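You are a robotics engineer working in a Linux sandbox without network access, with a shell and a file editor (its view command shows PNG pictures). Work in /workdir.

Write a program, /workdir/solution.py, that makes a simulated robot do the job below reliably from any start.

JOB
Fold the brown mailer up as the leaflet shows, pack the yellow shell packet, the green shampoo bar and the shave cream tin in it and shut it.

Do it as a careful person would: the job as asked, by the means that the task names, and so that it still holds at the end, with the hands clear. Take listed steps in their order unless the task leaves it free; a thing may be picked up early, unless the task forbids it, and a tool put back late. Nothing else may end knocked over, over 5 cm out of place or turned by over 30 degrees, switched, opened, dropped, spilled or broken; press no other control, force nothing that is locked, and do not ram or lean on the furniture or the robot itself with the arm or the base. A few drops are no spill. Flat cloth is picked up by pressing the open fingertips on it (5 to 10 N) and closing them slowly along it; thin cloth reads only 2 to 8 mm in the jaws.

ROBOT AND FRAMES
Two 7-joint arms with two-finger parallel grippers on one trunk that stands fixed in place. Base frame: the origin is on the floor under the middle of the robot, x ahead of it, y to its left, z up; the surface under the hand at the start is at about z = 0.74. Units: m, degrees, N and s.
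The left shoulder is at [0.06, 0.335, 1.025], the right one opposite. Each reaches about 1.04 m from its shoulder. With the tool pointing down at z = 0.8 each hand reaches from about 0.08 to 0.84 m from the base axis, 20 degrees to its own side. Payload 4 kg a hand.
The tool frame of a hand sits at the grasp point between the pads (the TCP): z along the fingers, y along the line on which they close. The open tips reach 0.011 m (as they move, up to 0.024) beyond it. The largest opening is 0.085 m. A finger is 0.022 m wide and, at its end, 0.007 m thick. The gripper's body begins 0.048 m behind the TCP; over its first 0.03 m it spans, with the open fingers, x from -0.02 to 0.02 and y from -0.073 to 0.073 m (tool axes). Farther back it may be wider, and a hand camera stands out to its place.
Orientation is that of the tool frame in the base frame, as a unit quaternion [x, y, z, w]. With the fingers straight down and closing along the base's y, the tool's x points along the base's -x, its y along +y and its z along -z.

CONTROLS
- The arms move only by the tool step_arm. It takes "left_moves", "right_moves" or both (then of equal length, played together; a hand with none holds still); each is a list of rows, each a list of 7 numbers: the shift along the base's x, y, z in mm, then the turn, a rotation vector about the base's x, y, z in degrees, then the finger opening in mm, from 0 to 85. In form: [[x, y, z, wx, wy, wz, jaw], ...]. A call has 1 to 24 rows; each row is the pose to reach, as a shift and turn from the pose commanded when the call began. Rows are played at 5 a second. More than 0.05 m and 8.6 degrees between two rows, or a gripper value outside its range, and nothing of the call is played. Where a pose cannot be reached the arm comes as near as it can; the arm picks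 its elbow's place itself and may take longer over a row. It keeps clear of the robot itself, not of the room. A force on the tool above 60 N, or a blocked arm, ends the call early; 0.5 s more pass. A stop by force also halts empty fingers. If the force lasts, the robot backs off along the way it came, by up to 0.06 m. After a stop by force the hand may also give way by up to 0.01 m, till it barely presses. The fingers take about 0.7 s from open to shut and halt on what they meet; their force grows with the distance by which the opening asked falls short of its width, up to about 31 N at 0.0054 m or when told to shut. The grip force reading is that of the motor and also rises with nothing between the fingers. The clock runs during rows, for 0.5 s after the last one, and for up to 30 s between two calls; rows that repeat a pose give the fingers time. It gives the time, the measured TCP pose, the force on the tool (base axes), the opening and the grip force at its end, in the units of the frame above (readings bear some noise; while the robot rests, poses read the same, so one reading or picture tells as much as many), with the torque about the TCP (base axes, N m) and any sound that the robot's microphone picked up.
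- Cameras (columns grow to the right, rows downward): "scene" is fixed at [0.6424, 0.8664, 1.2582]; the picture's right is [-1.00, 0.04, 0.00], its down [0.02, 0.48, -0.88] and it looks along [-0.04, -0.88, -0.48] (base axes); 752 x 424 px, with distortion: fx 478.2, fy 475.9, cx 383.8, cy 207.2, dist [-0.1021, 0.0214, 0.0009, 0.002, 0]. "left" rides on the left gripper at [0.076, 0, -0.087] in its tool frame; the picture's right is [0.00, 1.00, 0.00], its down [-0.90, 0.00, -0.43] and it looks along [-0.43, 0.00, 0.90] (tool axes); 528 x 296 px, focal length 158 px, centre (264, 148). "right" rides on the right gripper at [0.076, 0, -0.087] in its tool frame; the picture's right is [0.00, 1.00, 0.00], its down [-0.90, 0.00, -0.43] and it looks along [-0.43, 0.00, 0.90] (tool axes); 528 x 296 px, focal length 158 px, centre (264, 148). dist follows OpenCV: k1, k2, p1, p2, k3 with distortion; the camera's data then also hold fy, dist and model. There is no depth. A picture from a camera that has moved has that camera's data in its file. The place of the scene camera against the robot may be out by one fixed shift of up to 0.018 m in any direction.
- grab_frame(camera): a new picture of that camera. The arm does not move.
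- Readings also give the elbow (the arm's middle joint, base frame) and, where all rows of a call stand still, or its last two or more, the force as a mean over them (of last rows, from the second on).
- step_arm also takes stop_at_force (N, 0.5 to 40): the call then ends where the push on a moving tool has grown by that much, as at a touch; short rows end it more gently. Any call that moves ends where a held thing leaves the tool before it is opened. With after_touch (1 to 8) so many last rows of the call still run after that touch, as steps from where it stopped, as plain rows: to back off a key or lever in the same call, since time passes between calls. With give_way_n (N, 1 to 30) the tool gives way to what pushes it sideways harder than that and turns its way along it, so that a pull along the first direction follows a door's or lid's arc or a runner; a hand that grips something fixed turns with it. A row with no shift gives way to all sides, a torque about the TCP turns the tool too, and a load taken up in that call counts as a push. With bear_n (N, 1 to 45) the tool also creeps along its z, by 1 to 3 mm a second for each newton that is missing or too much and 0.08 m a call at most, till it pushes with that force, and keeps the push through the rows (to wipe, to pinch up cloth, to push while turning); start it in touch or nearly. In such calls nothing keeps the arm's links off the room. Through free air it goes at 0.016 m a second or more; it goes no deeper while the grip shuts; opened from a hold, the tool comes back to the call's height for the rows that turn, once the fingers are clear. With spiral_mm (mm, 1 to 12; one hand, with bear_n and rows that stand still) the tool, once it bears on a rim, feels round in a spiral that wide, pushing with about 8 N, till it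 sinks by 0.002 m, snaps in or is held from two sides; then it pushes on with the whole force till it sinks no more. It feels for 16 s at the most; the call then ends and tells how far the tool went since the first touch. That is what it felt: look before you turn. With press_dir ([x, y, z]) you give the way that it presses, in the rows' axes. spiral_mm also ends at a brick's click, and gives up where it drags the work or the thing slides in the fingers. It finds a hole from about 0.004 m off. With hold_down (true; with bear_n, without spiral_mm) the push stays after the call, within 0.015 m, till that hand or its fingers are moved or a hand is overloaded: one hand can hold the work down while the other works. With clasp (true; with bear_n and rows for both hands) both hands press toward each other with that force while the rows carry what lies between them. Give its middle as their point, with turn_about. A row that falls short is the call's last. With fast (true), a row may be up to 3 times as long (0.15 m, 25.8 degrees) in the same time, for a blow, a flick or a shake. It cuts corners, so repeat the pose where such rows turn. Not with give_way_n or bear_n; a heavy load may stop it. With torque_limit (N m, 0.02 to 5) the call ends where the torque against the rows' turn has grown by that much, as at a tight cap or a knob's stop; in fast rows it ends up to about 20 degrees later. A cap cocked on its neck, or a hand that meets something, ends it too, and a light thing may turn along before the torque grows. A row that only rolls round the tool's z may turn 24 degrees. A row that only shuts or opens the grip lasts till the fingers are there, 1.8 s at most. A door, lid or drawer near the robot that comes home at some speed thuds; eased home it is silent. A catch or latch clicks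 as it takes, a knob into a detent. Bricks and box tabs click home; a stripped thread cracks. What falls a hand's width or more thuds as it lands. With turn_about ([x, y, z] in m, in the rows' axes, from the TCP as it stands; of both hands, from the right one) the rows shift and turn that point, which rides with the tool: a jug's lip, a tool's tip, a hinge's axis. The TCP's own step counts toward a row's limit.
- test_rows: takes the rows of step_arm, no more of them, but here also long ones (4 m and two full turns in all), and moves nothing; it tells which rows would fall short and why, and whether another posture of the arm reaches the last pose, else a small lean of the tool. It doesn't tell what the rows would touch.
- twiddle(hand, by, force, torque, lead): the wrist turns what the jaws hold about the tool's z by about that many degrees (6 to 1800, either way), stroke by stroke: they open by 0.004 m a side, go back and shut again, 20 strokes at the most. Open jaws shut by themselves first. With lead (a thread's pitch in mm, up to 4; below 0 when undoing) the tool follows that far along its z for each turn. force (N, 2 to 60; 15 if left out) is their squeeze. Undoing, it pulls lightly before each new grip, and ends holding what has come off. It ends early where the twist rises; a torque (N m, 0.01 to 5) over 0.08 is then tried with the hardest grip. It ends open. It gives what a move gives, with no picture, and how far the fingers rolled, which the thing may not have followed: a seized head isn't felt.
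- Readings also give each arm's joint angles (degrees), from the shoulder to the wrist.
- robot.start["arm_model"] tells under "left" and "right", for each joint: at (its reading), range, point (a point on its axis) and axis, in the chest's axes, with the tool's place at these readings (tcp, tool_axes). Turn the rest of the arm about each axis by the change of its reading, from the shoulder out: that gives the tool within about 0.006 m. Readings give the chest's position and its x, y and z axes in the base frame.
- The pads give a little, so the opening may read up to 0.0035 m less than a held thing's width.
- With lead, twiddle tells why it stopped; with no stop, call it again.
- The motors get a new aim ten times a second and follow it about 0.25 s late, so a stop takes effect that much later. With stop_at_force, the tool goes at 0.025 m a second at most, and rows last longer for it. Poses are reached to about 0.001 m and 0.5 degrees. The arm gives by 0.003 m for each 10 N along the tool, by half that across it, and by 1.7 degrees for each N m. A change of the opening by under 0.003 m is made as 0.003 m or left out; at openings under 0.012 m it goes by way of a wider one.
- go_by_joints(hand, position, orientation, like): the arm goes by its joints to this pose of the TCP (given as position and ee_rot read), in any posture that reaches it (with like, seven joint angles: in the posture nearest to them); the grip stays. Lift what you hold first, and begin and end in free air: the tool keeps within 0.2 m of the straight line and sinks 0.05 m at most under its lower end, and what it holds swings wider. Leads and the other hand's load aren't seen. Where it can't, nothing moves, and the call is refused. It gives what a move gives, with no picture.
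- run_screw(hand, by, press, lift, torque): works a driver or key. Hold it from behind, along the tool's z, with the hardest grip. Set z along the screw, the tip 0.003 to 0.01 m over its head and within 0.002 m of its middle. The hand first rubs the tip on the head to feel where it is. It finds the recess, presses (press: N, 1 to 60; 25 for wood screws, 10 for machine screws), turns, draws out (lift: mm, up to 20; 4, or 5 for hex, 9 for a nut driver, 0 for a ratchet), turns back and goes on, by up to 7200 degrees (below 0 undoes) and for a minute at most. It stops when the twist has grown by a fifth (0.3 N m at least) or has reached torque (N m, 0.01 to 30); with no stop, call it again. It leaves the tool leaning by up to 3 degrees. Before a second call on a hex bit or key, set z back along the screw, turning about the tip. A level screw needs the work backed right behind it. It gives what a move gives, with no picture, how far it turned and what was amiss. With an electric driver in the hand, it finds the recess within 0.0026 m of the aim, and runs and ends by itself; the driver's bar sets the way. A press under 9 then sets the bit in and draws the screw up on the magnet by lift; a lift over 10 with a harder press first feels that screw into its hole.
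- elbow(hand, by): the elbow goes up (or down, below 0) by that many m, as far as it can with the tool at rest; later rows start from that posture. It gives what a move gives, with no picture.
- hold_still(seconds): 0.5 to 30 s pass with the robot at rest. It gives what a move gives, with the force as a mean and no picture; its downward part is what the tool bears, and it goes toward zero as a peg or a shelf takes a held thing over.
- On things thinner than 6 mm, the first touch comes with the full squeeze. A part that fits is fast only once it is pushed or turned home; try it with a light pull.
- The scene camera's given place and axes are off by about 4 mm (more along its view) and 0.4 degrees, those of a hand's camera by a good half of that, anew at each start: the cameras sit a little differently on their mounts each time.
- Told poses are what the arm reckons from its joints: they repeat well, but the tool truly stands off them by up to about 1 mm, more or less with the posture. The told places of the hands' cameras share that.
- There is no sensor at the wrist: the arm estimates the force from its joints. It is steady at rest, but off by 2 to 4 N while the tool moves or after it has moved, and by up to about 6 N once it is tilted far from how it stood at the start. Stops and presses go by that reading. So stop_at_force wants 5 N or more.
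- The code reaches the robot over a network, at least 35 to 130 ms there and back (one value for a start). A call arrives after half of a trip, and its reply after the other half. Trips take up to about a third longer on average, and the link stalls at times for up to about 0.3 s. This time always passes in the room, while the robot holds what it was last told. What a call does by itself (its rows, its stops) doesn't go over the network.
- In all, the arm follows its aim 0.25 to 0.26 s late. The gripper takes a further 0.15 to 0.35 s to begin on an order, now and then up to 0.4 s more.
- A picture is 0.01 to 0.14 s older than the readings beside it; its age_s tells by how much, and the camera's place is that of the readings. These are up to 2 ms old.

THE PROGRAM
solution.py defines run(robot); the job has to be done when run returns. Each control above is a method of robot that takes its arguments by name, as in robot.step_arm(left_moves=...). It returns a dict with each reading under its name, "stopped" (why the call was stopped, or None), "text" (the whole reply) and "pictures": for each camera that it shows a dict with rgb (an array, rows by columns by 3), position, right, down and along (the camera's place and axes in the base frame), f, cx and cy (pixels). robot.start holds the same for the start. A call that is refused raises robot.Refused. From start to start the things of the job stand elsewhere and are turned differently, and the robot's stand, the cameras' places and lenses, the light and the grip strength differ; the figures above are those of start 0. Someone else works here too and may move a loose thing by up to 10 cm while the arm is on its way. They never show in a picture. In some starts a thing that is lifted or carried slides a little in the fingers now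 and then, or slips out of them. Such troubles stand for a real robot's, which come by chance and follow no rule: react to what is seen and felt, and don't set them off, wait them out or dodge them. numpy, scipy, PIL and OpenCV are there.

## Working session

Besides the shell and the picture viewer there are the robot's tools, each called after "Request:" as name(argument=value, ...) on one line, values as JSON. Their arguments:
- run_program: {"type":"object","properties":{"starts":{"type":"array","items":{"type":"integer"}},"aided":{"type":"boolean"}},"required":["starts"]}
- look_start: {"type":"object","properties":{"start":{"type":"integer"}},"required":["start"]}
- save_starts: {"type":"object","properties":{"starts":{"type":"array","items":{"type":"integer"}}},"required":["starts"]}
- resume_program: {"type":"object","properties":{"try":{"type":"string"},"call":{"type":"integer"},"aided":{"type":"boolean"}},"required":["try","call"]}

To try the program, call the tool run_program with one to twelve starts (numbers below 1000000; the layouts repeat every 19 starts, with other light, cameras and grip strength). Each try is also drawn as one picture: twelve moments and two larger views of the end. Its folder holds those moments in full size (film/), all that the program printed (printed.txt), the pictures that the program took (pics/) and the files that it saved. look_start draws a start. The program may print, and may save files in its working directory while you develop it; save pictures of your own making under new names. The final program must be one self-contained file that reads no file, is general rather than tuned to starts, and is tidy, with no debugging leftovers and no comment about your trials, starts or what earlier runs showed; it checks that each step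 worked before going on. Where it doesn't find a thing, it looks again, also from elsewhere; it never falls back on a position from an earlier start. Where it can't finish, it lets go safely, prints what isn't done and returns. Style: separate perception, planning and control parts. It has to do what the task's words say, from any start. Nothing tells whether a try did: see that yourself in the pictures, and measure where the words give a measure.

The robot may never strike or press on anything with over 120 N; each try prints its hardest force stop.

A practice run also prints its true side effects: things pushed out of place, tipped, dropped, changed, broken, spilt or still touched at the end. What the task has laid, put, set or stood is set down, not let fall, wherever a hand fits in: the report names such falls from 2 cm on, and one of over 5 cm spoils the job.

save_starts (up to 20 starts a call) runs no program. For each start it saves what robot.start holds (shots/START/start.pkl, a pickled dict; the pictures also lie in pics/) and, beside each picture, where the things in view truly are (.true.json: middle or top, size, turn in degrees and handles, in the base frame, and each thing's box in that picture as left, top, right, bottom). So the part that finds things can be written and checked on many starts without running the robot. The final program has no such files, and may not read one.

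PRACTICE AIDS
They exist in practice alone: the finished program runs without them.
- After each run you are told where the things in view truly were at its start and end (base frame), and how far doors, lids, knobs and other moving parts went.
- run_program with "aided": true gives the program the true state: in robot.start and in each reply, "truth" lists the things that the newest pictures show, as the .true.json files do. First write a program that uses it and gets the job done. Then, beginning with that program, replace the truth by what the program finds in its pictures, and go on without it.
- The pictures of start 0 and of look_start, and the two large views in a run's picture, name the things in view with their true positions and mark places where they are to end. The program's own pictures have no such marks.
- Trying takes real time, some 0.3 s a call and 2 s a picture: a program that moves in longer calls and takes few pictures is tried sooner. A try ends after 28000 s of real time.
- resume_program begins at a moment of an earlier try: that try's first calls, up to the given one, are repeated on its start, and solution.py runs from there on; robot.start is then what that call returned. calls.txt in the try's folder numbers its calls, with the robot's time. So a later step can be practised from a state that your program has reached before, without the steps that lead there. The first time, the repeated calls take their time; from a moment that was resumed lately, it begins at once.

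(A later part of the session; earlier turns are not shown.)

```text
truly, parts that move: brown mailer right outer wall turns from 90 (shut) to 0 (open) degrees: -0 at the start, -0.1 to 90.4 on the way, 89.6 at the end; brown mailer front wall turns from 90 (shut) to 0 (open) degrees: 0 at the start, 0 to 163.1 on the way, 89.3 at the end; brown mailer back wall turns from 90 (shut) to 0 (open) degrees: -0 at the start, -0 to 162.1 on the way, 91.1 at the end; brown mailer right front ear turns from 90 (shut) to 0 (open) degrees: -0 at the start, -78.8 to 141.5 on the way, 89.5 at the end; brown mailer right back ear turns from 90 (shut) to 0 (open) degrees: 0 at the start, -77.1 to 147.3 on the way, 89.5 at the end; brown mailer right wall top turns from 90 (shut) to 0 (open) degrees: 0 at the start, -0.3 to 99.3 on the way, 93.6 at the end; brown mailer right inner wall turns from 90 (shut) to 0 (open) degrees: 0 at the start, 0 to 109.7 on the way, 85.8 at the end; brown mailer left outer wall turns from 90 (shut) to 0 (open) degrees: -0 at the start, -0 to 90.3 on the way, 89.6 at the end
The mailer is folded, packed and shut.

start 211: the program ran to its end; ended at 864 s after 486 calls; force stops 0; side effects: none; picture: runs/069_start211/film.png
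truly, at the start (base frame, m): brown mailer middle [0.53, 0.045, 0.741], turned -67.0 degrees; yellow shell packet middle [0.595, -0.305, 0.756], turned -64.0 degrees; brown mailer inside top [0.534, 0.047, 0.743], turned -67.0 degrees; green shampoo bar middle [0.523, -0.339, 0.756], turned -64.0 degrees; shave cream tin middle [0.451, -0.374, 0.756], turned -64.0 degrees; brown mailer front wall middle [0.444, 0.008, 0.741], turned to 0.0 degrees (shut 90.0, open 0.0); brown goods board middle [0.523, -0.339, 0.744], turned -64.0 degrees; brown mailer left front ear middle [0.397, 0.12, 0.741], turned to -0.0 degrees (shut 90.0, open 0.0); brown mailer right front ear middle [0.493, -0.103, 0.741], turned to -0.0 degrees (shut 90.0, open 0.0); brown mailer left outer wall middle [0.478, 0.169, 0.741], turned to -0.0 degrees (shut 90.0, open 0.0); brown mailer left wall top middle [0.462, 0.204, 0.741], turned to 0.0 degrees (shut 90.0, open 0.0); brown mailer right outer wall middle [0.583, -0.078, 0.741], turned to -0.0 degrees (shut 90.0, open 0.0); brown mailer left inner wall middle [0.447, 0.239, 0.741], turned to 0.0 degrees (shut 90.0, open 0.0); brown mailer back wall middle [0.617, 0.083, 0.741], turned to -0.0 degrees (shut 90.0, open 0.0); brown mailer right wall top middle [0.598, -0.113, 0.741], turned to 0.0 degrees (shut 90.0, open 0.0); brown mailer left back ear middle [0.568, 0.194, 0.741], turned to 0.0 degrees (shut 90.0, open 0.0)
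truly, at the end (base frame, m): brown mailer middle [0.477, 0.225, 0.741], turned -91.0 degrees; brown mailer right wall top middle [0.474, 0.13, 0.812], turned to 93.4 degrees (shut 90.0, open 0.0); brown mailer right outer wall middle [0.474, 0.127, 0.777], turned to 89.6 degrees (shut 90.0, open 0.0); brown mailer right lid wing middle [0.476, 0.141, 0.784], turned to 96.6 degrees (shut 90.0, open 0.0); brown mailer right inner wall middle [0.474, 0.134, 0.777], turned to 86.0 degrees (shut 90.0, open 0.0); brown mailer left wall top middle [0.479, 0.32, 0.813], turned to 87.0 degrees (shut 90.0, open 0.0); brown mailer left outer wall middle [0.479, 0.324, 0.777], turned to 89.6 degrees (shut 90.0, open 0.0); brown mailer left lid wing middle [0.48, 0.308, 0.784], turned to 98.9 degrees (shut 90.0, open 0.0); brown mailer lid middle [0.477, 0.225, 0.81], turned to 91.2 degrees (shut 90.0, open 0.0); brown mailer front wall middle [0.417, 0.226, 0.777], turned to 89.3 degrees (shut 90.0, open 0.0); brown mailer tuck flap middle [0.42, 0.226, 0.776], turned to 88.4 degrees (shut 90.0, open 0.0); brown mailer back wall middle [0.535, 0.224, 0.777], turned to 91.1 degrees (shut 90.0, open 0.0); teal t-shirt middle [0.71, 0.593, 0.772], its own corners (two of the hem, then the upper outer ends) [[0.715, 0.514, 0.741], [0.707, 0.586, 0.741], [0.809, 0.643, 0.741], [0.634, 0.538, 0.741]], the middle of its top edge [0.733, 0.677, 0.745], 20% lying open
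truly, parts that move: brown mailer front wall turns from 90 (shut) to 0 (open) degrees: 0 at the start, 0 to 163.2 on the way, 89.3 at the end; brown mailer left front ear turns from 90 (shut) to 0 (open) degrees: -0 at the start, -78.8 to 142.4 on the way, 89.5 at the end; brown mailer right front ear turns from 90 (shut) to 0 (open) degrees: -0 at the start, -78.8 to 143.8 on the way, 89.5 at the end; brown mailer left outer wall turns from 90 (shut) to 0 (open) degrees: -0 at the start, -0 to 90.3 on the way, 89.6 at the end; brown mailer left wall top turns from 90 (shut) to 0 (open) degrees: 0 at the start, -0.4 to 99.4 on the way, 87 at the end; brown mailer right outer wall turns from 90 (shut) to 0 (open) degrees: -0 at the start, -0.1 to 90.4 on the way, 89.6 at the end; brown mailer left inner wall turns from 90 (shut) to 0 (open) degrees: 0 at the start, 0 to 110.1 on the way, 92.4 at the end; brown mailer back wall turns from 90 (shut) to 0 (open) degrees: -0 at the start, -0 to 162.5 on the way, 91.1 at the end
The mailer is folded, packed and shut.
```

```bash
cd /workdir && cat dev/verify.py && python3 dev/verify.py 069 && for d in runs/069_*; do echo $d $(wc -l < $d/printed.txt); done
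```

```text
"""verify.py RUNPREFIX: last picture from above the open box + last scene frame, per start -> tmp/v.png"""
import sys,glob,json,cv2,numpy as np
tiles=[]
for d in sorted(glob.glob(f'/workdir/runs/{sys.argv[1]}_start*')):
    P=[f for f in sorted(glob.glob(d+'/pics/*_right.json')) if (lambda j:0.34<j['position'][0]<0.42 and 0.19<j['position'][1]<0.40 and 0.93<j['position'][2]<0.97 and j['along'][0]>0.35)(json.load(open(f)))]
    a=cv2.imread(P[-1][:-4]+'png')[40:260,154:374] if P else np.zeros((220,220,3),np.uint8)
    b=cv2.imread(sorted(glob.glob(d+'/film/*.png'))[-1]); h,w=b.shape[:2]; b=cv2.resize(b[int(h*.25):,int(w*.27):int(w*.77)],(260,220))
    t=np.hstack([a,b]); cv2.putText(t,d.split('start')[-1],(4,18),0,.6,(0,255,255),2); tiles.append(t)
while len(tiles)%3: tiles.append(tiles[0]*0)
cv2.imwrite('/workdir/tmp/v.png',np.vstack([np.hstack(tiles[i:i+3]) for i in range(0,len(tiles),3)]))
runs/069_start200 1
runs/069_start201 1
runs/069_start202 1
runs/069_start203 1
runs/069_start204 1
runs/069_start205 1
runs/069_start206 1
runs/069_start207 1
runs/069_start208 1
runs/069_start209 1
runs/069_start210 1
runs/069_start211 1
```

View /workdir/tmp/v.png

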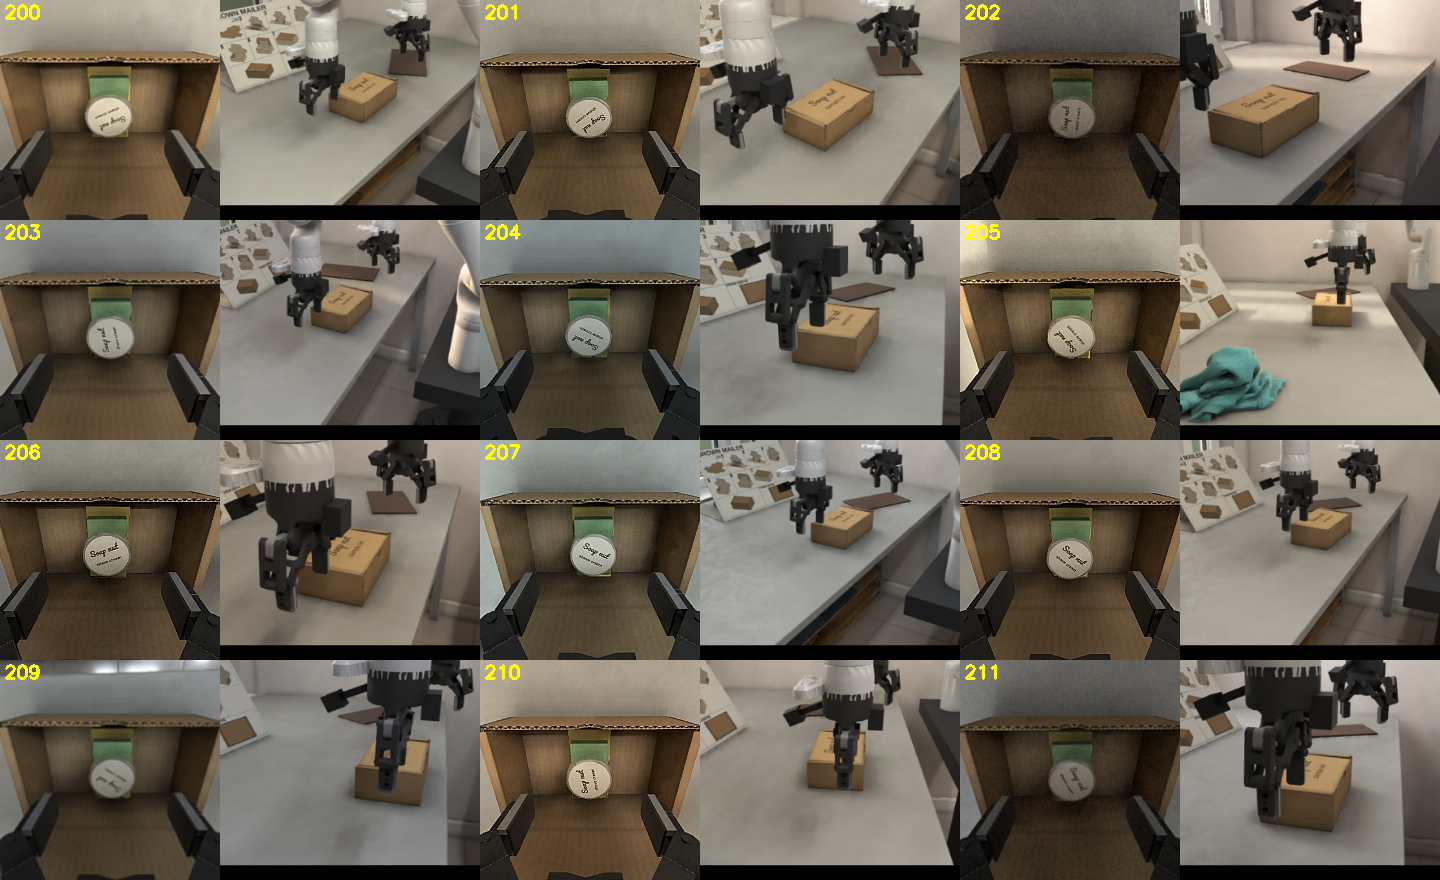

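```bash
cd /workdir
cmp solution.py tmp/final_v2.py && echo same; grep -n -i "moved\|slip\|slid" runs/069_*/printed.txt | head
```

```text
same
```

Request:
run_program(starts=[212,213,214,215,216,217,218,5309,48611,263004,590377,871942], aided=false)

```text
start 212: the program ran to its end; ended at 829 s after 459 calls; force stops 0; side effects: none; picture: runs/070_start212/film.png
truly, at the start (base frame, m): brown mailer middle [0.435, 0.073, 0.741], turned -133.0 degrees; yellow shell packet middle [0.391, -0.268, 0.756], turned 56.0 degrees; brown mailer inside top [0.438, 0.07, 0.743], turned -133.0 degrees; green shampoo bar middle [0.457, -0.314, 0.756], turned 56.0 degrees; shave cream tin middle [0.524, -0.359, 0.756], turned 56.0 degrees; brown goods board middle [0.457, -0.314, 0.744], turned 56.0 degrees; brown mailer back wall middle [0.504, 0.008, 0.741], turned to -0.0 degrees (shut 90.0, open 0.0); brown mailer left back ear middle [0.586, 0.098, 0.741], turned to 0.0 degrees (shut 90.0, open 0.0); brown mailer left lid wing middle [0.65, 0.028, 0.741], turned to 0.0 degrees (shut 90.0, open 0.0); brown mailer lid middle [0.572, -0.055, 0.741], turned to -0.0 degrees (shut 90.0, open 0.0); brown mailer left outer wall middle [0.526, 0.171, 0.741], turned to -0.0 degrees (shut 90.0, open 0.0); brown mailer left wall top middle [0.553, 0.199, 0.741], turned to 0.0 degrees (shut 90.0, open 0.0); brown mailer right back ear middle [0.42, -0.079, 0.741], turned to 0.0 degrees (shut 90.0, open 0.0); brown mailer left inner wall middle [0.579, 0.227, 0.741], turned to 0.0 degrees (shut 90.0, open 0.0); brown mailer right lid wing middle [0.495, -0.138, 0.741], turned to 0.0 degrees (shut 90.0, open 0.0); brown mailer tuck flap middle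 [0.637, -0.116, 0.741], turned to -0.0 degrees (shut 90.0, open 0.0)
truly, at the end (base frame, m): brown mailer middle [0.47, 0.221, 0.741], turned -92.0 degrees; brown mailer right wall top middle [0.466, 0.126, 0.812], turned to 93.3 degrees (shut 90.0, open 0.0); brown mailer right outer wall middle [0.466, 0.123, 0.777], turned to 89.6 degrees (shut 90.0, open 0.0); brown mailer right lid wing middle [0.468, 0.138, 0.784], turned to 98.6 degrees (shut 90.0, open 0.0); brown mailer right inner wall middle [0.466, 0.13, 0.777], turned to 86.1 degrees (shut 90.0, open 0.0); brown mailer left wall top middle [0.474, 0.316, 0.812], turned to 93.7 degrees (shut 90.0, open 0.0); brown mailer left outer wall middle [0.474, 0.32, 0.777], turned to 89.6 degrees (shut 90.0, open 0.0); brown mailer left lid wing middle [0.475, 0.304, 0.784], turned to 97.9 degrees (shut 90.0, open 0.0); brown mailer lid middle [0.47, 0.221, 0.81], turned to 91.2 degrees (shut 90.0, open 0.0); brown mailer front wall middle [0.411, 0.224, 0.777], turned to 89.3 degrees (shut 90.0, open 0.0); brown mailer tuck flap middle [0.414, 0.224, 0.776], turned to 88.4 degrees (shut 90.0, open 0.0); brown mailer back wall middle [0.528, 0.219, 0.777], turned to 91.1 degrees (shut 90.0, open 0.0); teal t-shirt middle [0.611, 0.643, 0.772], its own corners (two of the hem, then the upper outer ends) [[0.615, 0.564, 0.741], [0.607, 0.636, 0.741], [0.709, 0.692, 0.741], [0.534, 0.588, 0.741]], the middle of its top edge [0.634, 0.727, 0.745], 20% lying open; brown goods board middle [0.457, -0.314, 0.744], turned 56.0 degrees
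truly, parts that move: brown mailer back wall turns from 90 (shut) to 0 (open) degrees: -0 at the start, -0 to 162.2 on the way, 91.1 at the end; brown mailer left back ear turns from 90 (shut) to 0 (open) degrees: 0 at the start, -77.3 to 148.2 on the way, 89.5 at the end; brown mailer left lid wing turns from 90 (shut) to 0 (open) degrees: 0 at the start, -10.5 to 168.7 on the way, 97.9 at the end; brown mailer lid turns from 90 (shut) to 0 (open) degrees: -0 at the start, -16.6 to 91.3 on the way, 91.2 at the end; brown mailer left outer wall turns from 90 (shut) to 0 (open) degrees: -0 at the start, -0 to 90.3 on the way, 89.6 at the end; brown mailer left wall top turns from 90 (shut) to 0 (open) degrees: 0 at the start, -0.4 to 99.4 on the way, 93.7 at the end; brown mailer right back ear turns from 90 (shut) to 0 (open) degrees: 0 at the start, -77.3 to 147.3 on the way, 89.5 at the end; brown mailer left inner wall turns from 90 (shut) to 0 (open) degrees: 0 at the start, 0 to 99.2 on the way, 85.7 at the end
The mailer is folded, packed and shut.

start 213: the program ran to its end; ended at 851 s after 490 calls; force stops 0; side effects: none; picture: runs/070_start213/film.png
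truly, at the start (base frame, m): brown mailer middle [0.362, 0.245, 0.741], turned -86.0 degrees; yellow shell packet middle [0.342, -0.133, 0.756], turned 13.0 degrees; brown mailer inside top [0.366, 0.245, 0.743], turned -86.0 degrees; green shampoo bar middle [0.36, -0.211, 0.756], turned 13.0 degrees; shave cream tin middle [0.378, -0.289, 0.756], turned 13.0 degrees; brown mailer back wall middle [0.456, 0.252, 0.741], turned to -0.0 degrees (shut 90.0, open 0.0); brown mailer lid middle [0.549, 0.259, 0.741], turned to -0.0 degrees (shut 90.0, open 0.0); brown mailer right back ear middle [0.464, 0.131, 0.741], turned to 0.0 degrees (shut 90.0, open 0.0); brown mailer right lid wing middle [0.557, 0.146, 0.741], turned to 0.0 degrees (shut 90.0, open 0.0); brown mailer left back ear middle [0.445, 0.373, 0.741], turned to 0.0 degrees (shut 90.0, open 0.0); brown mailer left lid wing middle [0.54, 0.372, 0.741], turned to 0.0 degrees (shut 90.0, open 0.0); brown mailer tuck flap middle [0.638, 0.266, 0.741], turned to -0.0 degrees (shut 90.0, open 0.0); brown mailer right outer wall middle [0.372, 0.111, 0.741], turned to -0.0 degrees (shut 90.0, open 0.0); brown goods board middle [0.36, -0.211, 0.744], turned 13.0 degrees; brown mailer left outer wall middle [0.352, 0.378, 0.741], turned to -0.0 degrees (shut 90.0, open 0.0); brown mailer right wall top middle [0.375, 0.072, 0.741], turned to 0.0 degrees (shut 90.0, open 0.0)
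truly, at the end (base frame, m): brown mailer middle [0.466, 0.226, 0.741], turned -88.0 degrees; brown mailer right wall top middle [0.47, 0.131, 0.812], turned to 93.6 degrees (shut 90.0, open 0.0); brown mailer right outer wall middle [0.47, 0.128, 0.777], turned to 89.6 degrees (shut 90.0, open 0.0); brown mailer right lid wing middle [0.471, 0.143, 0.784], turned to 97.1 degrees (shut 90.0, open 0.0); brown mailer right inner wall middle [0.47, 0.135, 0.777], turned to 85.8 degrees (shut 90.0, open 0.0); brown mailer left wall top middle [0.462, 0.321, 0.812], turned to 92.5 degrees (shut 90.0, open 0.0); brown mailer left outer wall middle [0.462, 0.325, 0.777], turned to 89.6 degrees (shut 90.0, open 0.0); brown mailer left lid wing middle [0.464, 0.31, 0.784], turned to 96.9 degrees (shut 90.0, open 0.0); brown mailer lid middle [0.466, 0.226, 0.81], turned to 91.2 degrees (shut 90.0, open 0.0); brown mailer front wall middle [0.407, 0.224, 0.777], turned to 89.3 degrees (shut 90.0, open 0.0); brown mailer tuck flap middle [0.41, 0.224, 0.776], turned to 88.4 degrees (shut 90.0, open 0.0); brown mailer back wall middle [0.524, 0.229, 0.777], turned to 91.1 degrees (shut 90.0, open 0.0); brown goods board middle [0.36, -0.211, 0.744], turned 13.0 degrees; teal t-shirt middle [0.61, 0.743, 0.772], its own corners (two of the hem, then the upper outer ends) [[0.615, 0.664, 0.741], [0.607, 0.736, 0.741], [0.709, 0.793, 0.741], [0.534, 0.688, 0.741]], the middle of its top edge [0.633, 0.827, 0.745], 20% lying open
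truly, parts that move: brown mailer back wall turns from 90 (shut) to 0 (open) degrees: -0 at the start, -0 to 161.9 on the way, 91.1 at the end; brown mailer lid turns from 90 (shut) to 0 (open) degrees: -0 at the start, -14.8 to 91.3 on the way, 91.2 at the end; brown mailer right back ear turns from 90 (shut) to 0 (open) degrees: 0 at the start, -76.6 to 147.5 on the way, 89.5 at the end; brown mailer right lid wing turns from 90 (shut) to 0 (open) degrees: 0 at the start, -1.2 to 166.7 on the way, 97.1 at the end; brown mailer left back ear turns from 90 (shut) to 0 (open) degrees: 0 at the start, -76.6 to 147.9 on the way, 89.5 at the end; brown mailer left lid wing turns from 90 (shut) to 0 (open) degrees: 0 at the start, -13.3 to 166.1 on the way, 96.9 at the end; brown mailer tuck flap turns from 90 (shut) to 0 (open) degrees: -0 at the start, -0 to 119.3 on the way, 88.4 at the end; brown mailer right outer wall turns from 90 (shut) to 0 (open) degrees: -0 at the start, -0.1 to 90.4 on the way, 89.6 at the end
Trying to pack the green shampoo bar: what was carried has left the fingers.
The mailer is folded, packed and shut.

start 214: the program ran to its end; ended at 891 s after 498 calls; force stops 0; side effects: none; picture: runs/070_start214/film.png
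truly, at the start (base frame, m): brown mailer middle [0.594, 0.189, 0.741], turned -35.0 degrees; yellow shell packet middle [0.634, -0.136, 0.756], turned -7.0 degrees; brown mailer inside top [0.596, 0.192, 0.743], turned -35.0 degrees; green shampoo bar middle [0.624, -0.215, 0.756], turned -7.0 degrees; shave cream tin middle [0.614, -0.294, 0.756], turned -7.0 degrees; brown goods board middle [0.624, -0.215, 0.744], turned -7.0 degrees; brown mailer left front ear middle [0.441, 0.183, 0.741], turned to -0.0 degrees (shut 90.0, open 0.0); brown mailer front wall middle [0.54, 0.112, 0.741], turned to 0.0 degrees (shut 90.0, open 0.0); brown mailer left outer wall middle [0.485, 0.266, 0.741], turned to -0.0 degrees (shut 90.0, open 0.0); brown mailer left wall top middle [0.453, 0.289, 0.741], turned to 0.0 degrees (shut 90.0, open 0.0); brown mailer left inner wall middle [0.422, 0.311, 0.741], turned to 0.0 degrees (shut 90.0, open 0.0); brown mailer left back ear middle [0.549, 0.335, 0.741], turned to 0.0 degrees (shut 90.0, open 0.0); brown mailer right front ear middle [0.639, 0.043, 0.741], turned to -0.0 degrees (shut 90.0, open 0.0); brown mailer back wall middle [0.649, 0.266, 0.741], turned to -0.0 degrees (shut 90.0, open 0.0); brown mailer right outer wall middle [0.703, 0.112, 0.741], turned to -0.0 degrees (shut 90.0, open 0.0)
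truly, at the end (base frame, m): brown mailer middle [0.466, 0.226, 0.741], turned -88.0 degrees; brown mailer right wall top middle [0.469, 0.13, 0.812], turned to 93.2 degrees (shut 90.0, open 0.0); brown mailer right outer wall middle [0.469, 0.127, 0.777], turned to 89.6 degrees (shut 90.0, open 0.0); brown mailer right lid wing middle [0.47, 0.142, 0.784], turned to 97.0 degrees (shut 90.0, open 0.0); brown mailer right inner wall middle [0.469, 0.134, 0.777], turned to 86.2 degrees (shut 90.0, open 0.0); brown mailer left wall top middle [0.462, 0.321, 0.812], turned to 93.7 degrees (shut 90.0, open 0.0); brown mailer left outer wall middle [0.462, 0.324, 0.777], turned to 89.6 degrees (shut 90.0, open 0.0); brown mailer left lid wing middle [0.464, 0.31, 0.784], turned to 96.5 degrees (shut 90.0, open 0.0); brown mailer lid middle [0.466, 0.226, 0.81], turned to 91.2 degrees (shut 90.0, open 0.0); brown mailer front wall middle [0.406, 0.223, 0.777], turned to 89.3 degrees (shut 90.0, open 0.0); brown mailer tuck flap middle [0.409, 0.224, 0.776], turned to 88.4 degrees (shut 90.0, open 0.0); brown mailer back wall middle [0.524, 0.228, 0.777], turned to 91.1 degrees (shut 90.0, open 0.0); brown goods board middle [0.624, -0.215, 0.744], turned -7.0 degrees
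truly, parts that move: brown mailer left front ear turns from 90 (shut) to 0 (open) degrees: -0 at the start, -78.8 to 145.5 on the way, 89.5 at the end; brown mailer front wall turns from 90 (shut) to 0 (open) degrees: 0 at the start, -0.1 to 163.2 on the way, 89.3 at the end; brown mailer left outer wall turns from 90 (shut) to 0 (open) degrees: -0 at the start, -0 to 90.4 on the way, 89.6 at the end; brown mailer left wall top turns from 90 (shut) to 0 (open) degrees: 0 at the start, -0.7 to 99.5 on the way, 93.7 at the end; brown mailer left inner wall turns from 90 (shut) to 0 (open) degrees: 0 at the start, 0 to 108.5 on the way, 85.7 at the end; brown mailer left back ear turns from 90 (shut) to 0 (open) degrees: 0 at the start, -77.7 to 146.3 on the way, 89.5 at the end; brown mailer right front ear turns from 90 (shut) to 0 (open) degrees: -0 at the start, -78.8 to 145 on the way, 89.5 at the end; brown mailer back wall turns from 90 (shut) to 0 (open) degrees: -0 at the start, -0 to 162.3 on the way, 91.1 at the end
Trying to pack the green shampoo bar: what was carried has left the fingers.
The mailer is folded, packed and shut.

start 215: the program ran to its end; ended at 856 s after 477 calls; force stops 0; side effects: none; picture: runs/070_start215/film.png
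truly, at the start (base frame, m): brown mailer middle [0.436, 0.178, 0.741], turned -111.0 degrees; yellow shell packet middle [0.576, -0.319, 0.756], turned 154.0 degrees; brown mailer inside top [0.439, 0.176, 0.743], turned -111.0 degrees; green shampoo bar middle [0.611, -0.247, 0.756], turned 154.0 degrees; shave cream tin middle [0.646, -0.175, 0.756], turned 154.0 degrees; brown goods board middle [0.611, -0.247, 0.744], turned 154.0 degrees; brown mailer back wall middle [0.524, 0.143, 0.741], turned to -0.0 degrees (shut 90.0, open 0.0); brown mailer left back ear middle [0.567, 0.257, 0.741], turned to 0.0 degrees (shut 90.0, open 0.0); brown mailer left outer wall middle [0.485, 0.302, 0.741], turned to -0.0 degrees (shut 90.0, open 0.0); brown mailer left wall top middle [0.499, 0.339, 0.741], turned to 0.0 degrees (shut 90.0, open 0.0); brown mailer lid middle [0.61, 0.109, 0.741], turned to -0.0 degrees (shut 90.0, open 0.0); brown mailer left lid wing middle [0.652, 0.215, 0.741], turned to 0.0 degrees (shut 90.0, open 0.0); brown mailer front wall middle [0.348, 0.212, 0.741], turned to 0.0 degrees (shut 90.0, open 0.0); brown mailer left front ear middle [0.393, 0.325, 0.741], turned to -0.0 degrees (shut 90.0, open 0.0); brown mailer left inner wall middle [0.513, 0.374, 0.741], turned to 0.0 degrees (shut 90.0, open 0.0); brown mailer right back ear middle [0.478, 0.031, 0.741], turned to 0.0 degrees (shut 90.0, open 0.0)
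truly, at the end (base frame, m): brown mailer middle [0.47, 0.229, 0.741], turned -91.0 degrees; brown mailer right wall top middle [0.469, 0.134, 0.812], turned to 91.8 degrees (shut 90.0, open 0.0); brown mailer right outer wall middle [0.469, 0.13, 0.777], turned to 89.6 degrees (shut 90.0, open 0.0); brown mailer right lid wing middle [0.471, 0.146, 0.784], turned to 97.9 degrees (shut 90.0, open 0.0); brown mailer right inner wall middle [0.469, 0.138, 0.777], turned to 87.6 degrees (shut 90.0, open 0.0); brown mailer left wall top middle [0.471, 0.324, 0.812], turned to 93.8 degrees (shut 90.0, open 0.0); brown mailer left outer wall middle [0.471, 0.327, 0.777], turned to 89.6 degrees (shut 90.0, open 0.0); brown mailer left front ear middle [0.438, 0.324, 0.776], turned to 89.5 degrees (shut 90.0, open 0.0); brown mailer left lid wing middle [0.472, 0.312, 0.784], turned to 98.3 degrees (shut 90.0, open 0.0); brown mailer lid middle [0.47, 0.229, 0.81], turned to 91.3 degrees (shut 90.0, open 0.0); brown mailer front wall middle [0.411, 0.23, 0.777], turned to 89.4 degrees (shut 90.0, open 0.0); brown mailer tuck flap middle [0.414, 0.23, 0.776], turned to 88.3 degrees (shut 90.0, open 0.0); brown mailer back wall middle [0.528, 0.228, 0.777], turned to 91.0 degrees (shut 90.0, open 0.0); teal t-shirt middle [0.71, 0.693, 0.772], its own corners (two of the hem, then the upper outer ends) [[0.715, 0.614, 0.741], [0.707, 0.686, 0.741], [0.809, 0.743, 0.741], [0.634, 0.638, 0.741]], the middle of its top edge [0.733, 0.777, 0.745], 20% lying open; brown goods board middle [0.611, -0.247, 0.744], turned 154.0 degrees
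truly, parts that move: brown mailer back wall turns from 90 (shut) to 0 (open) degrees: -0 at the start, -0 to 162.3 on the way, 91 at the end; brown mailer left back ear turns from 90 (shut) to 0 (open) degrees: 0 at the start, -77.6 to 149.2 on the way, 89.5 at the end; brown mailer left outer wall turns from 90 (shut) to 0 (open) degrees: -0 at the start, -0 to 90.3 on the way, 89.6 at the end; brown mailer left wall top turns from 90 (shut) to 0 (open) degrees: 0 at the start, -0.5 to 99.5 on the way, 93.8 at the end; brown mailer lid turns from 90 (shut) to 0 (open) degrees: -0 at the start, -14.5 to 91.4 on the way, 91.3 at the end; brown mailer left lid wing turns from 90 (shut) to 0 (open) degrees: 0 at the start, -12 to 168.6 on the way, 98.3 at the end; brown mailer front wall turns from 90 (shut) to 0 (open) degrees: 0 at the start, 0 to 163.1 on the way, 89.4 at the end; brown mailer left front ear turns from 90 (shut) to 0 (open) degrees: -0 at the start, -78.8 to 143.6 on the way, 89.5 at the end
The mailer is folded, packed and shut.

start 216: the program ran to its end; ended at 807 s after 468 calls; force stops 0; side effects: none; picture: runs/070_start216/film.png
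truly, at the start (base frame, m): brown mailer middle [0.562, 0.131, 0.741], turned -18.0 degrees; yellow shell packet middle [0.574, -0.14, 0.756], turned 86.0 degrees; brown mailer inside top [0.563, 0.135, 0.743], turned -18.0 degrees; green shampoo bar middle [0.654, -0.146, 0.756], turned 86.0 degrees; shave cream tin middle [0.734, -0.153, 0.756], turned 86.0 degrees; brown mailer left back ear middle [0.474, 0.257, 0.741], turned to 0.0 degrees (shut 90.0, open 0.0); brown mailer left outer wall middle [0.434, 0.172, 0.741], turned to -0.0 degrees (shut 90.0, open 0.0); brown mailer back wall middle [0.59, 0.221, 0.741], turned to -0.0 degrees (shut 90.0, open 0.0); brown mailer left wall top middle [0.397, 0.183, 0.741], turned to -0.0 degrees (shut 90.0, open 0.0); brown mailer left lid wing middle [0.51, 0.344, 0.741], turned to 0.0 degrees (shut 90.0, open 0.0); brown mailer left inner wall middle [0.361, 0.195, 0.741], turned to -0.0 degrees (shut 90.0, open 0.0); brown mailer lid middle [0.619, 0.31, 0.741], turned to -0.0 degrees (shut 90.0, open 0.0); brown mailer left front ear middle [0.418, 0.079, 0.741], turned to -0.0 degrees (shut 90.0, open 0.0); brown mailer front wall middle [0.533, 0.041, 0.741], turned to 0.0 degrees (shut 90.0, open 0.0); brown goods board middle [0.654, -0.146, 0.744], turned 86.0 degrees; brown mailer tuck flap middle [0.646, 0.395, 0.741], turned to -0.0 degrees (shut 90.0, open 0.0)
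truly, at the end (base frame, m): brown mailer middle [0.465, 0.226, 0.741], turned -88.0 degrees; brown mailer right wall top middle [0.468, 0.13, 0.812], turned to 91.7 degrees (shut 90.0, open 0.0); brown mailer right outer wall middle [0.468, 0.127, 0.777], turned to 89.6 degrees (shut 90.0, open 0.0); brown mailer right lid wing middle [0.469, 0.142, 0.784], turned to 96.3 degrees (shut 90.0, open 0.0); brown mailer right inner wall middle [0.468, 0.134, 0.777], turned to 87.7 degrees (shut 90.0, open 0.0); brown mailer left wall top middle [0.463, 0.321, 0.812], turned to 93.7 degrees (shut 90.0, open 0.0); brown mailer left outer wall middle [0.463, 0.324, 0.777], turned to 89.6 degrees (shut 90.0, open 0.0); brown mailer left lid wing middle [0.464, 0.309, 0.784], turned to 97.0 degrees (shut 90.0, open 0.0); brown mailer lid middle [0.466, 0.226, 0.81], turned to 91.2 degrees (shut 90.0, open 0.0); brown mailer front wall middle [0.406, 0.224, 0.777], turned to 89.3 degrees (shut 90.0, open 0.0); brown mailer tuck flap middle [0.409, 0.224, 0.776], turned to 88.4 degrees (shut 90.0, open 0.0); brown mailer back wall middle [0.524, 0.227, 0.777], turned to 91.1 degrees (shut 90.0, open 0.0); brown goods board middle [0.654, -0.146, 0.744], turned 86.0 degrees; teal t-shirt middle [0.761, 0.693, 0.772], its own corners (two of the hem, then the upper outer ends) [[0.765, 0.614, 0.741], [0.757, 0.686, 0.741], [0.859, 0.742, 0.741], [0.684, 0.638, 0.741]], the middle of its top edge [0.784, 0.777, 0.745], 20% lying open
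truly, parts that move: brown mailer left back ear turns from 90 (shut) to 0 (open) degrees: 0 at the start, -77 to 148.2 on the way, 89.5 at the end; brown mailer left outer wall turns from 90 (shut) to 0 (open) degrees: -0 at the start, -0 to 90.3 on the way, 89.6 at the end; brown mailer back wall turns from 90 (shut) to 0 (open) degrees: -0 at the start, -0 to 162.1 on the way, 91.1 at the end; brown mailer left wall top turns from 90 (shut) to 0 (open) degrees: -0 at the start, -0.4 to 99.5 on the way, 93.7 at the end; brown mailer left lid wing turns from 90 (shut) to 0 (open) degrees: 0 at the start, -11.9 to 165.9 on the way, 97 at the end; brown mailer left inner wall turns from 90 (shut) to 0 (open) degrees: -0 at the start, -0.1 to 109.8 on the way, 85.7 at the end; brown mailer lid turns from 90 (shut) to 0 (open) degrees: -0 at the start, -15.3 to 91.3 on the way, 91.2 at the end; brown mailer left front ear turns from 90 (shut) to 0 (open) degrees: -0 at the start, -78.8 to 142.5 on the way, 89.5 at the end
The mailer is folded, packed and shut.

start 217: the program ran to its end; ended at 784 s after 457 calls; force stops 0; side effects: none; picture: runs/070_start217/film.png
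truly, at the start (base frame, m): brown mailer middle [0.45, 0.199, 0.741], turned -59.0 degrees; yellow shell packet middle [0.509, -0.184, 0.756], turned -105.0 degrees; brown mailer inside top [0.454, 0.201, 0.743], turned -59.0 degrees; green shampoo bar middle [0.432, -0.163, 0.756], turned -105.0 degrees; shave cream tin middle [0.355, -0.142, 0.756], turned -105.0 degrees; brown goods board middle [0.432, -0.163, 0.744], turned -105.0 degrees; brown mailer back wall middle [0.531, 0.248, 0.741], turned to -0.0 degrees (shut 90.0, open 0.0); brown mailer right back ear middle [0.593, 0.144, 0.741], turned to 0.0 degrees (shut 90.0, open 0.0); brown mailer right outer wall middle [0.52, 0.085, 0.741], turned to -0.0 degrees (shut 90.0, open 0.0); brown mailer right inner wall middle [0.56, 0.019, 0.741], turned to 0.0 degrees (shut 90.0, open 0.0); brown mailer right wall top middle [0.54, 0.051, 0.741], turned to 0.0 degrees (shut 90.0, open 0.0); brown mailer front wall middle [0.37, 0.15, 0.741], turned to 0.0 degrees (shut 90.0, open 0.0); brown mailer lid middle [0.61, 0.296, 0.741], turned to -0.0 degrees (shut 90.0, open 0.0); brown mailer right front ear middle [0.434, 0.047, 0.741], turned to -0.0 degrees (shut 90.0, open 0.0); brown mailer right lid wing middle [0.669, 0.199, 0.741], turned to 0.0 degrees (shut 90.0, open 0.0); brown mailer left back ear middle [0.467, 0.351, 0.741], turned to 0.0 degrees (shut 90.0, open 0.0)
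truly, at the end (base frame, m): brown mailer middle [0.466, 0.225, 0.741], turned -92.0 degrees; brown mailer right wall top middle [0.463, 0.129, 0.812], turned to 93.4 degrees (shut 90.0, open 0.0); brown mailer right outer wall middle [0.463, 0.126, 0.777], turned to 89.6 degrees (shut 90.0, open 0.0); brown mailer right lid wing middle [0.465, 0.141, 0.784], turned to 97.3 degrees (shut 90.0, open 0.0); brown mailer right inner wall middle [0.463, 0.133, 0.777], turned to 86.0 degrees (shut 90.0, open 0.0); brown mailer left wall top middle [0.469, 0.32, 0.812], turned to 91.5 degrees (shut 90.0, open 0.0); brown mailer left outer wall middle [0.469, 0.323, 0.777], turned to 89.6 degrees (shut 90.0, open 0.0); brown mailer left lid wing middle [0.47, 0.307, 0.784], turned to 98.7 degrees (shut 90.0, open 0.0); brown mailer lid middle [0.466, 0.225, 0.81], turned to 91.2 degrees (shut 90.0, open 0.0); brown mailer front wall middle [0.407, 0.226, 0.777], turned to 89.3 degrees (shut 90.0, open 0.0); brown mailer tuck flap middle [0.41, 0.226, 0.776], turned to 88.4 degrees (shut 90.0, open 0.0); brown mailer back wall middle [0.525, 0.223, 0.777], turned to 91.1 degrees (shut 90.0, open 0.0); brown goods board middle [0.432, -0.163, 0.744], turned -105.0 degrees; teal t-shirt middle [0.66, 0.793, 0.772], its own corners (two of the hem, then the upper outer ends) [[0.665, 0.714, 0.741], [0.657, 0.786, 0.741], [0.759, 0.843, 0.741], [0.584, 0.738, 0.741]], the middle of its top edge [0.683, 0.877, 0.745], 20% lying open
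truly, parts that move: brown mailer back wall turns from 90 (shut) to 0 (open) degrees: -0 at the start, -0 to 162.7 on the way, 91.1 at the end; brown mailer right back ear turns from 90 (shut) to 0 (open) degrees: 0 at the start, -78.8 to 147.8 on the way, 89.5 at the end; brown mailer right outer wall turns from 90 (shut) to 0 (open) degrees: -0 at the start, -0 to 90.4 on the way, 89.6 at the end; brown mailer right inner wall turns from 90 (shut) to 0 (open) degrees: 0 at the start, 0 to 108.3 on the way, 86 at the end; brown mailer right wall top turns from 90 (shut) to 0 (open) degrees: 0 at the start, -0.3 to 99.5 on the way, 93.4 at the end; brown mailer front wall turns from 90 (shut) to 0 (open) degrees: 0 at the start, 0 to 163.1 on the way, 89.3 at the end; brown mailer lid turns from 90 (shut) to 0 (open) degrees: -0 at the start, -17.5 to 91.3 on the way, 91.2 at the end; brown mailer right front ear turns from 90 (shut) to 0 (open) degrees: -0 at the start, -78.8 to 146.4 on the way, 89.5 at the end
The mailer is folded, packed and shut.

start 218: the program ran to its end; ended at 839 s after 458 calls; force stops 0; side effects: none; picture: runs/070_start218/film.png
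truly, at the start (base frame, m): brown mailer middle [0.408, 0.309, 0.741], turned -58.0 degrees; yellow shell packet middle [0.352, -0.115, 0.756], turned 77.0 degrees; brown mailer inside top [0.411, 0.311, 0.743], turned -58.0 degrees; green shampoo bar middle [0.43, -0.133, 0.756], turned 77.0 degrees; shave cream tin middle [0.508, -0.152, 0.756], turned 77.0 degrees; brown goods board middle [0.43, -0.133, 0.744], turned 77.0 degrees; brown mailer back wall middle [0.488, 0.359, 0.741], turned to -0.0 degrees (shut 90.0, open 0.0); brown mailer lid middle [0.567, 0.408, 0.741], turned to -0.0 degrees (shut 90.0, open 0.0); brown mailer right inner wall middle [0.519, 0.13, 0.741], turned to 0.0 degrees (shut 90.0, open 0.0); brown mailer left back ear middle [0.423, 0.461, 0.741], turned to 0.0 degrees (shut 90.0, open 0.0); brown mailer left lid wing middle [0.507, 0.505, 0.741], turned to 0.0 degrees (shut 90.0, open 0.0); brown mailer right back ear middle [0.551, 0.255, 0.741], turned to 0.0 degrees (shut 90.0, open 0.0); brown mailer right lid wing middle [0.627, 0.312, 0.741], turned to 0.0 degrees (shut 90.0, open 0.0); brown mailer left outer wall middle [0.337, 0.423, 0.741], turned to -0.0 degrees (shut 90.0, open 0.0); brown mailer tuck flap middle [0.643, 0.455, 0.741], turned to -0.0 degrees (shut 90.0, open 0.0); brown mailer right wall top middle [0.499, 0.162, 0.741], turned to 0.0 degrees (shut 90.0, open 0.0)
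truly, at the end (base frame, m): brown mailer middle [0.469, 0.229, 0.741], turned -92.0 degrees; brown mailer right wall top middle [0.467, 0.134, 0.813], turned to 89.3 degrees (shut 90.0, open 0.0); brown mailer right outer wall middle [0.466, 0.131, 0.777], turned to 89.6 degrees (shut 90.0, open 0.0); brown mailer right lid wing middle [0.468, 0.145, 0.784], turned to 95.0 degrees (shut 90.0, open 0.0); brown mailer right inner wall middle [0.467, 0.138, 0.778], turned to 90.1 degrees (shut 90.0, open 0.0); brown mailer left wall top middle [0.472, 0.324, 0.812], turned to 93.7 degrees (shut 90.0, open 0.0); brown mailer left outer wall middle [0.472, 0.328, 0.777], turned to 89.6 degrees (shut 90.0, open 0.0); brown mailer left lid wing middle [0.473, 0.313, 0.784], turned to 96.8 degrees (shut 90.0, open 0.0); brown mailer lid middle [0.469, 0.229, 0.81], turned to 91.2 degrees (shut 90.0, open 0.0); brown mailer front wall middle [0.41, 0.231, 0.777], turned to 89.3 degrees (shut 90.0, open 0.0); brown mailer tuck flap middle [0.413, 0.231, 0.776], turned to 88.4 degrees (shut 90.0, open 0.0); brown mailer back wall middle [0.527, 0.228, 0.777], turned to 91.0 degrees (shut 90.0, open 0.0); brown goods board middle [0.43, -0.133, 0.744], turned 77.0 degrees; teal t-shirt middle [0.611, 0.793, 0.772], its own corners (two of the hem, then the upper outer ends) [[0.615, 0.714, 0.741], [0.607, 0.786, 0.741], [0.709, 0.842, 0.741], [0.534, 0.738, 0.741]], the middle of its top edge [0.634, 0.877, 0.745], 20% lying open
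truly, parts that move: brown mailer back wall turns from 90 (shut) to 0 (open) degrees: -0 at the start, -0 to 162.3 on the way, 91 at the end; brown mailer lid turns from 90 (shut) to 0 (open) degrees: -0 at the start, -13.7 to 91.3 on the way, 91.2 at the end; brown mailer right inner wall turns from 90 (shut) to 0 (open) degrees: 0 at the start, 0 to 98.6 on the way, 90.1 at the end; brown mailer left back ear turns from 90 (shut) to 0 (open) degrees: 0 at the start, -77.7 to 147.8 on the way, 89.5 at the end; brown mailer left lid wing turns from 90 (shut) to 0 (open) degrees: 0 at the start, -11 to 165.8 on the way, 96.8 at the end; brown mailer right back ear turns from 90 (shut) to 0 (open) degrees: 0 at the start, -77.7 to 147.4 on the way, 89.5 at the end; brown mailer right lid wing turns from 90 (shut) to 0 (open) degrees: 0 at the start, -1.2 to 164.8 on the way, 95 at the end; brown mailer left outer wall turns from 90 (shut) to 0 (open) degrees: -0 at the start, -0 to 90.3 on the way, 89.6 at the end
The mailer is folded, packed and shut.

start 5309: the program ran to its end; ended at 827 s after 459 calls; force stops 0; side effects: none; picture: runs/070_start5309/film.png
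truly, at the start (base frame, m): brown mailer middle [0.45, 0.199, 0.741], turned -59.0 degrees; yellow shell packet middle [0.509, -0.184, 0.756], turned -105.0 degrees; brown mailer inside top [0.454, 0.201, 0.743], turned -59.0 degrees; green shampoo bar middle [0.432, -0.163, 0.756], turned -105.0 degrees; shave cream tin middle [0.355, -0.142, 0.756], turned -105.0 degrees; brown goods board middle [0.432, -0.163, 0.744], turned -105.0 degrees; brown mailer front wall middle [0.37, 0.15, 0.741], turned to 0.0 degrees (shut 90.0, open 0.0); brown mailer left outer wall middle [0.381, 0.314, 0.741], turned to -0.0 degrees (shut 90.0, open 0.0); brown mailer left front ear middle [0.308, 0.254, 0.741], turned to -0.0 degrees (shut 90.0, open 0.0); brown mailer back wall middle [0.531, 0.248, 0.741], turned to -0.0 degrees (shut 90.0, open 0.0); brown mailer right front ear middle [0.434, 0.047, 0.741], turned to -0.0 degrees (shut 90.0, open 0.0); brown mailer left wall top middle [0.36, 0.347, 0.741], turned to 0.0 degrees (shut 90.0, open 0.0); brown mailer left back ear middle [0.467, 0.351, 0.741], turned to 0.0 degrees (shut 90.0, open 0.0); brown mailer right inner wall middle [0.56, 0.019, 0.741], turned to 0.0 degrees (shut 90.0, open 0.0); brown mailer right outer wall middle [0.52, 0.085, 0.741], turned to -0.0 degrees (shut 90.0, open 0.0); brown mailer right wall top middle [0.54, 0.051, 0.741], turned to 0.0 degrees (shut 90.0, open 0.0)
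truly, at the end (base frame, m): brown mailer middle [0.467, 0.223, 0.741], turned -92.0 degrees; brown mailer right wall top middle [0.463, 0.128, 0.813], turned to 89.6 degrees (shut 90.0, open 0.0); brown mailer right outer wall middle [0.462, 0.125, 0.777], turned to 89.6 degrees (shut 90.0, open 0.0); brown mailer right lid wing middle [0.464, 0.14, 0.784], turned to 97.2 degrees (shut 90.0, open 0.0); brown mailer right inner wall middle [0.463, 0.132, 0.778], turned to 89.8 degrees (shut 90.0, open 0.0); brown mailer left wall top middle [0.471, 0.318, 0.813], turned to 89.7 degrees (shut 90.0, open 0.0); brown mailer left outer wall middle [0.471, 0.322, 0.777], turned to 89.6 degrees (shut 90.0, open 0.0); brown mailer left lid wing middle [0.471, 0.306, 0.784], turned to 98.4 degrees (shut 90.0, open 0.0); brown mailer lid middle [0.467, 0.223, 0.81], turned to 91.2 degrees (shut 90.0, open 0.0); brown mailer front wall middle [0.407, 0.226, 0.777], turned to 89.3 degrees (shut 90.0, open 0.0); brown mailer tuck flap middle [0.41, 0.226, 0.776], turned to 88.4 degrees (shut 90.0, open 0.0); brown mailer back wall middle [0.525, 0.221, 0.777], turned to 91.1 degrees (shut 90.0, open 0.0); brown goods board middle [0.432, -0.163, 0.744], turned -105.0 degrees; teal t-shirt middle [0.66, 0.793, 0.772], its own corners (two of the hem, then the upper outer ends) [[0.665, 0.714, 0.741], [0.657, 0.786, 0.741], [0.759, 0.843, 0.741], [0.584, 0.738, 0.741]], the middle of its top edge [0.683, 0.877, 0.745], 20% lying open
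truly, parts that move: brown mailer front wall turns from 90 (shut) to 0 (open) degrees: 0 at the start, 0 to 163.2 on the way, 89.3 at the end; brown mailer left outer wall turns from 90 (shut) to 0 (open) degrees: -0 at the start, -0 to 90.3 on the way, 89.6 at the end; brown mailer left front ear turns from 90 (shut) to 0 (open) degrees: -0 at the start, -78.8 to 144 on the way, 89.5 at the end; brown mailer back wall turns from 90 (shut) to 0 (open) degrees: -0 at the start, -0 to 162.3 on the way, 91.1 at the end; brown mailer right front ear turns from 90 (shut) to 0 (open) degrees: -0 at the start, -78.8 to 141.3 on the way, 89.5 at the end; brown mailer left wall top turns from 90 (shut) to 0 (open) degrees: 0 at the start, -0.4 to 99.4 on the way, 89.7 at the end; brown mailer left back ear turns from 90 (shut) to 0 (open) degrees: 0 at the start, -77.6 to 149 on the way, 89.5 at the end; brown mailer right inner wall turns from 90 (shut) to 0 (open) degrees: 0 at the start, 0 to 109.6 on the way, 89.8 at the end
The mailer is folded, packed and shut.

start 48611: the program ran to its end; ended at 806 s after 452 calls; force stops 0; side effects: none; picture: runs/070_start48611/film.png
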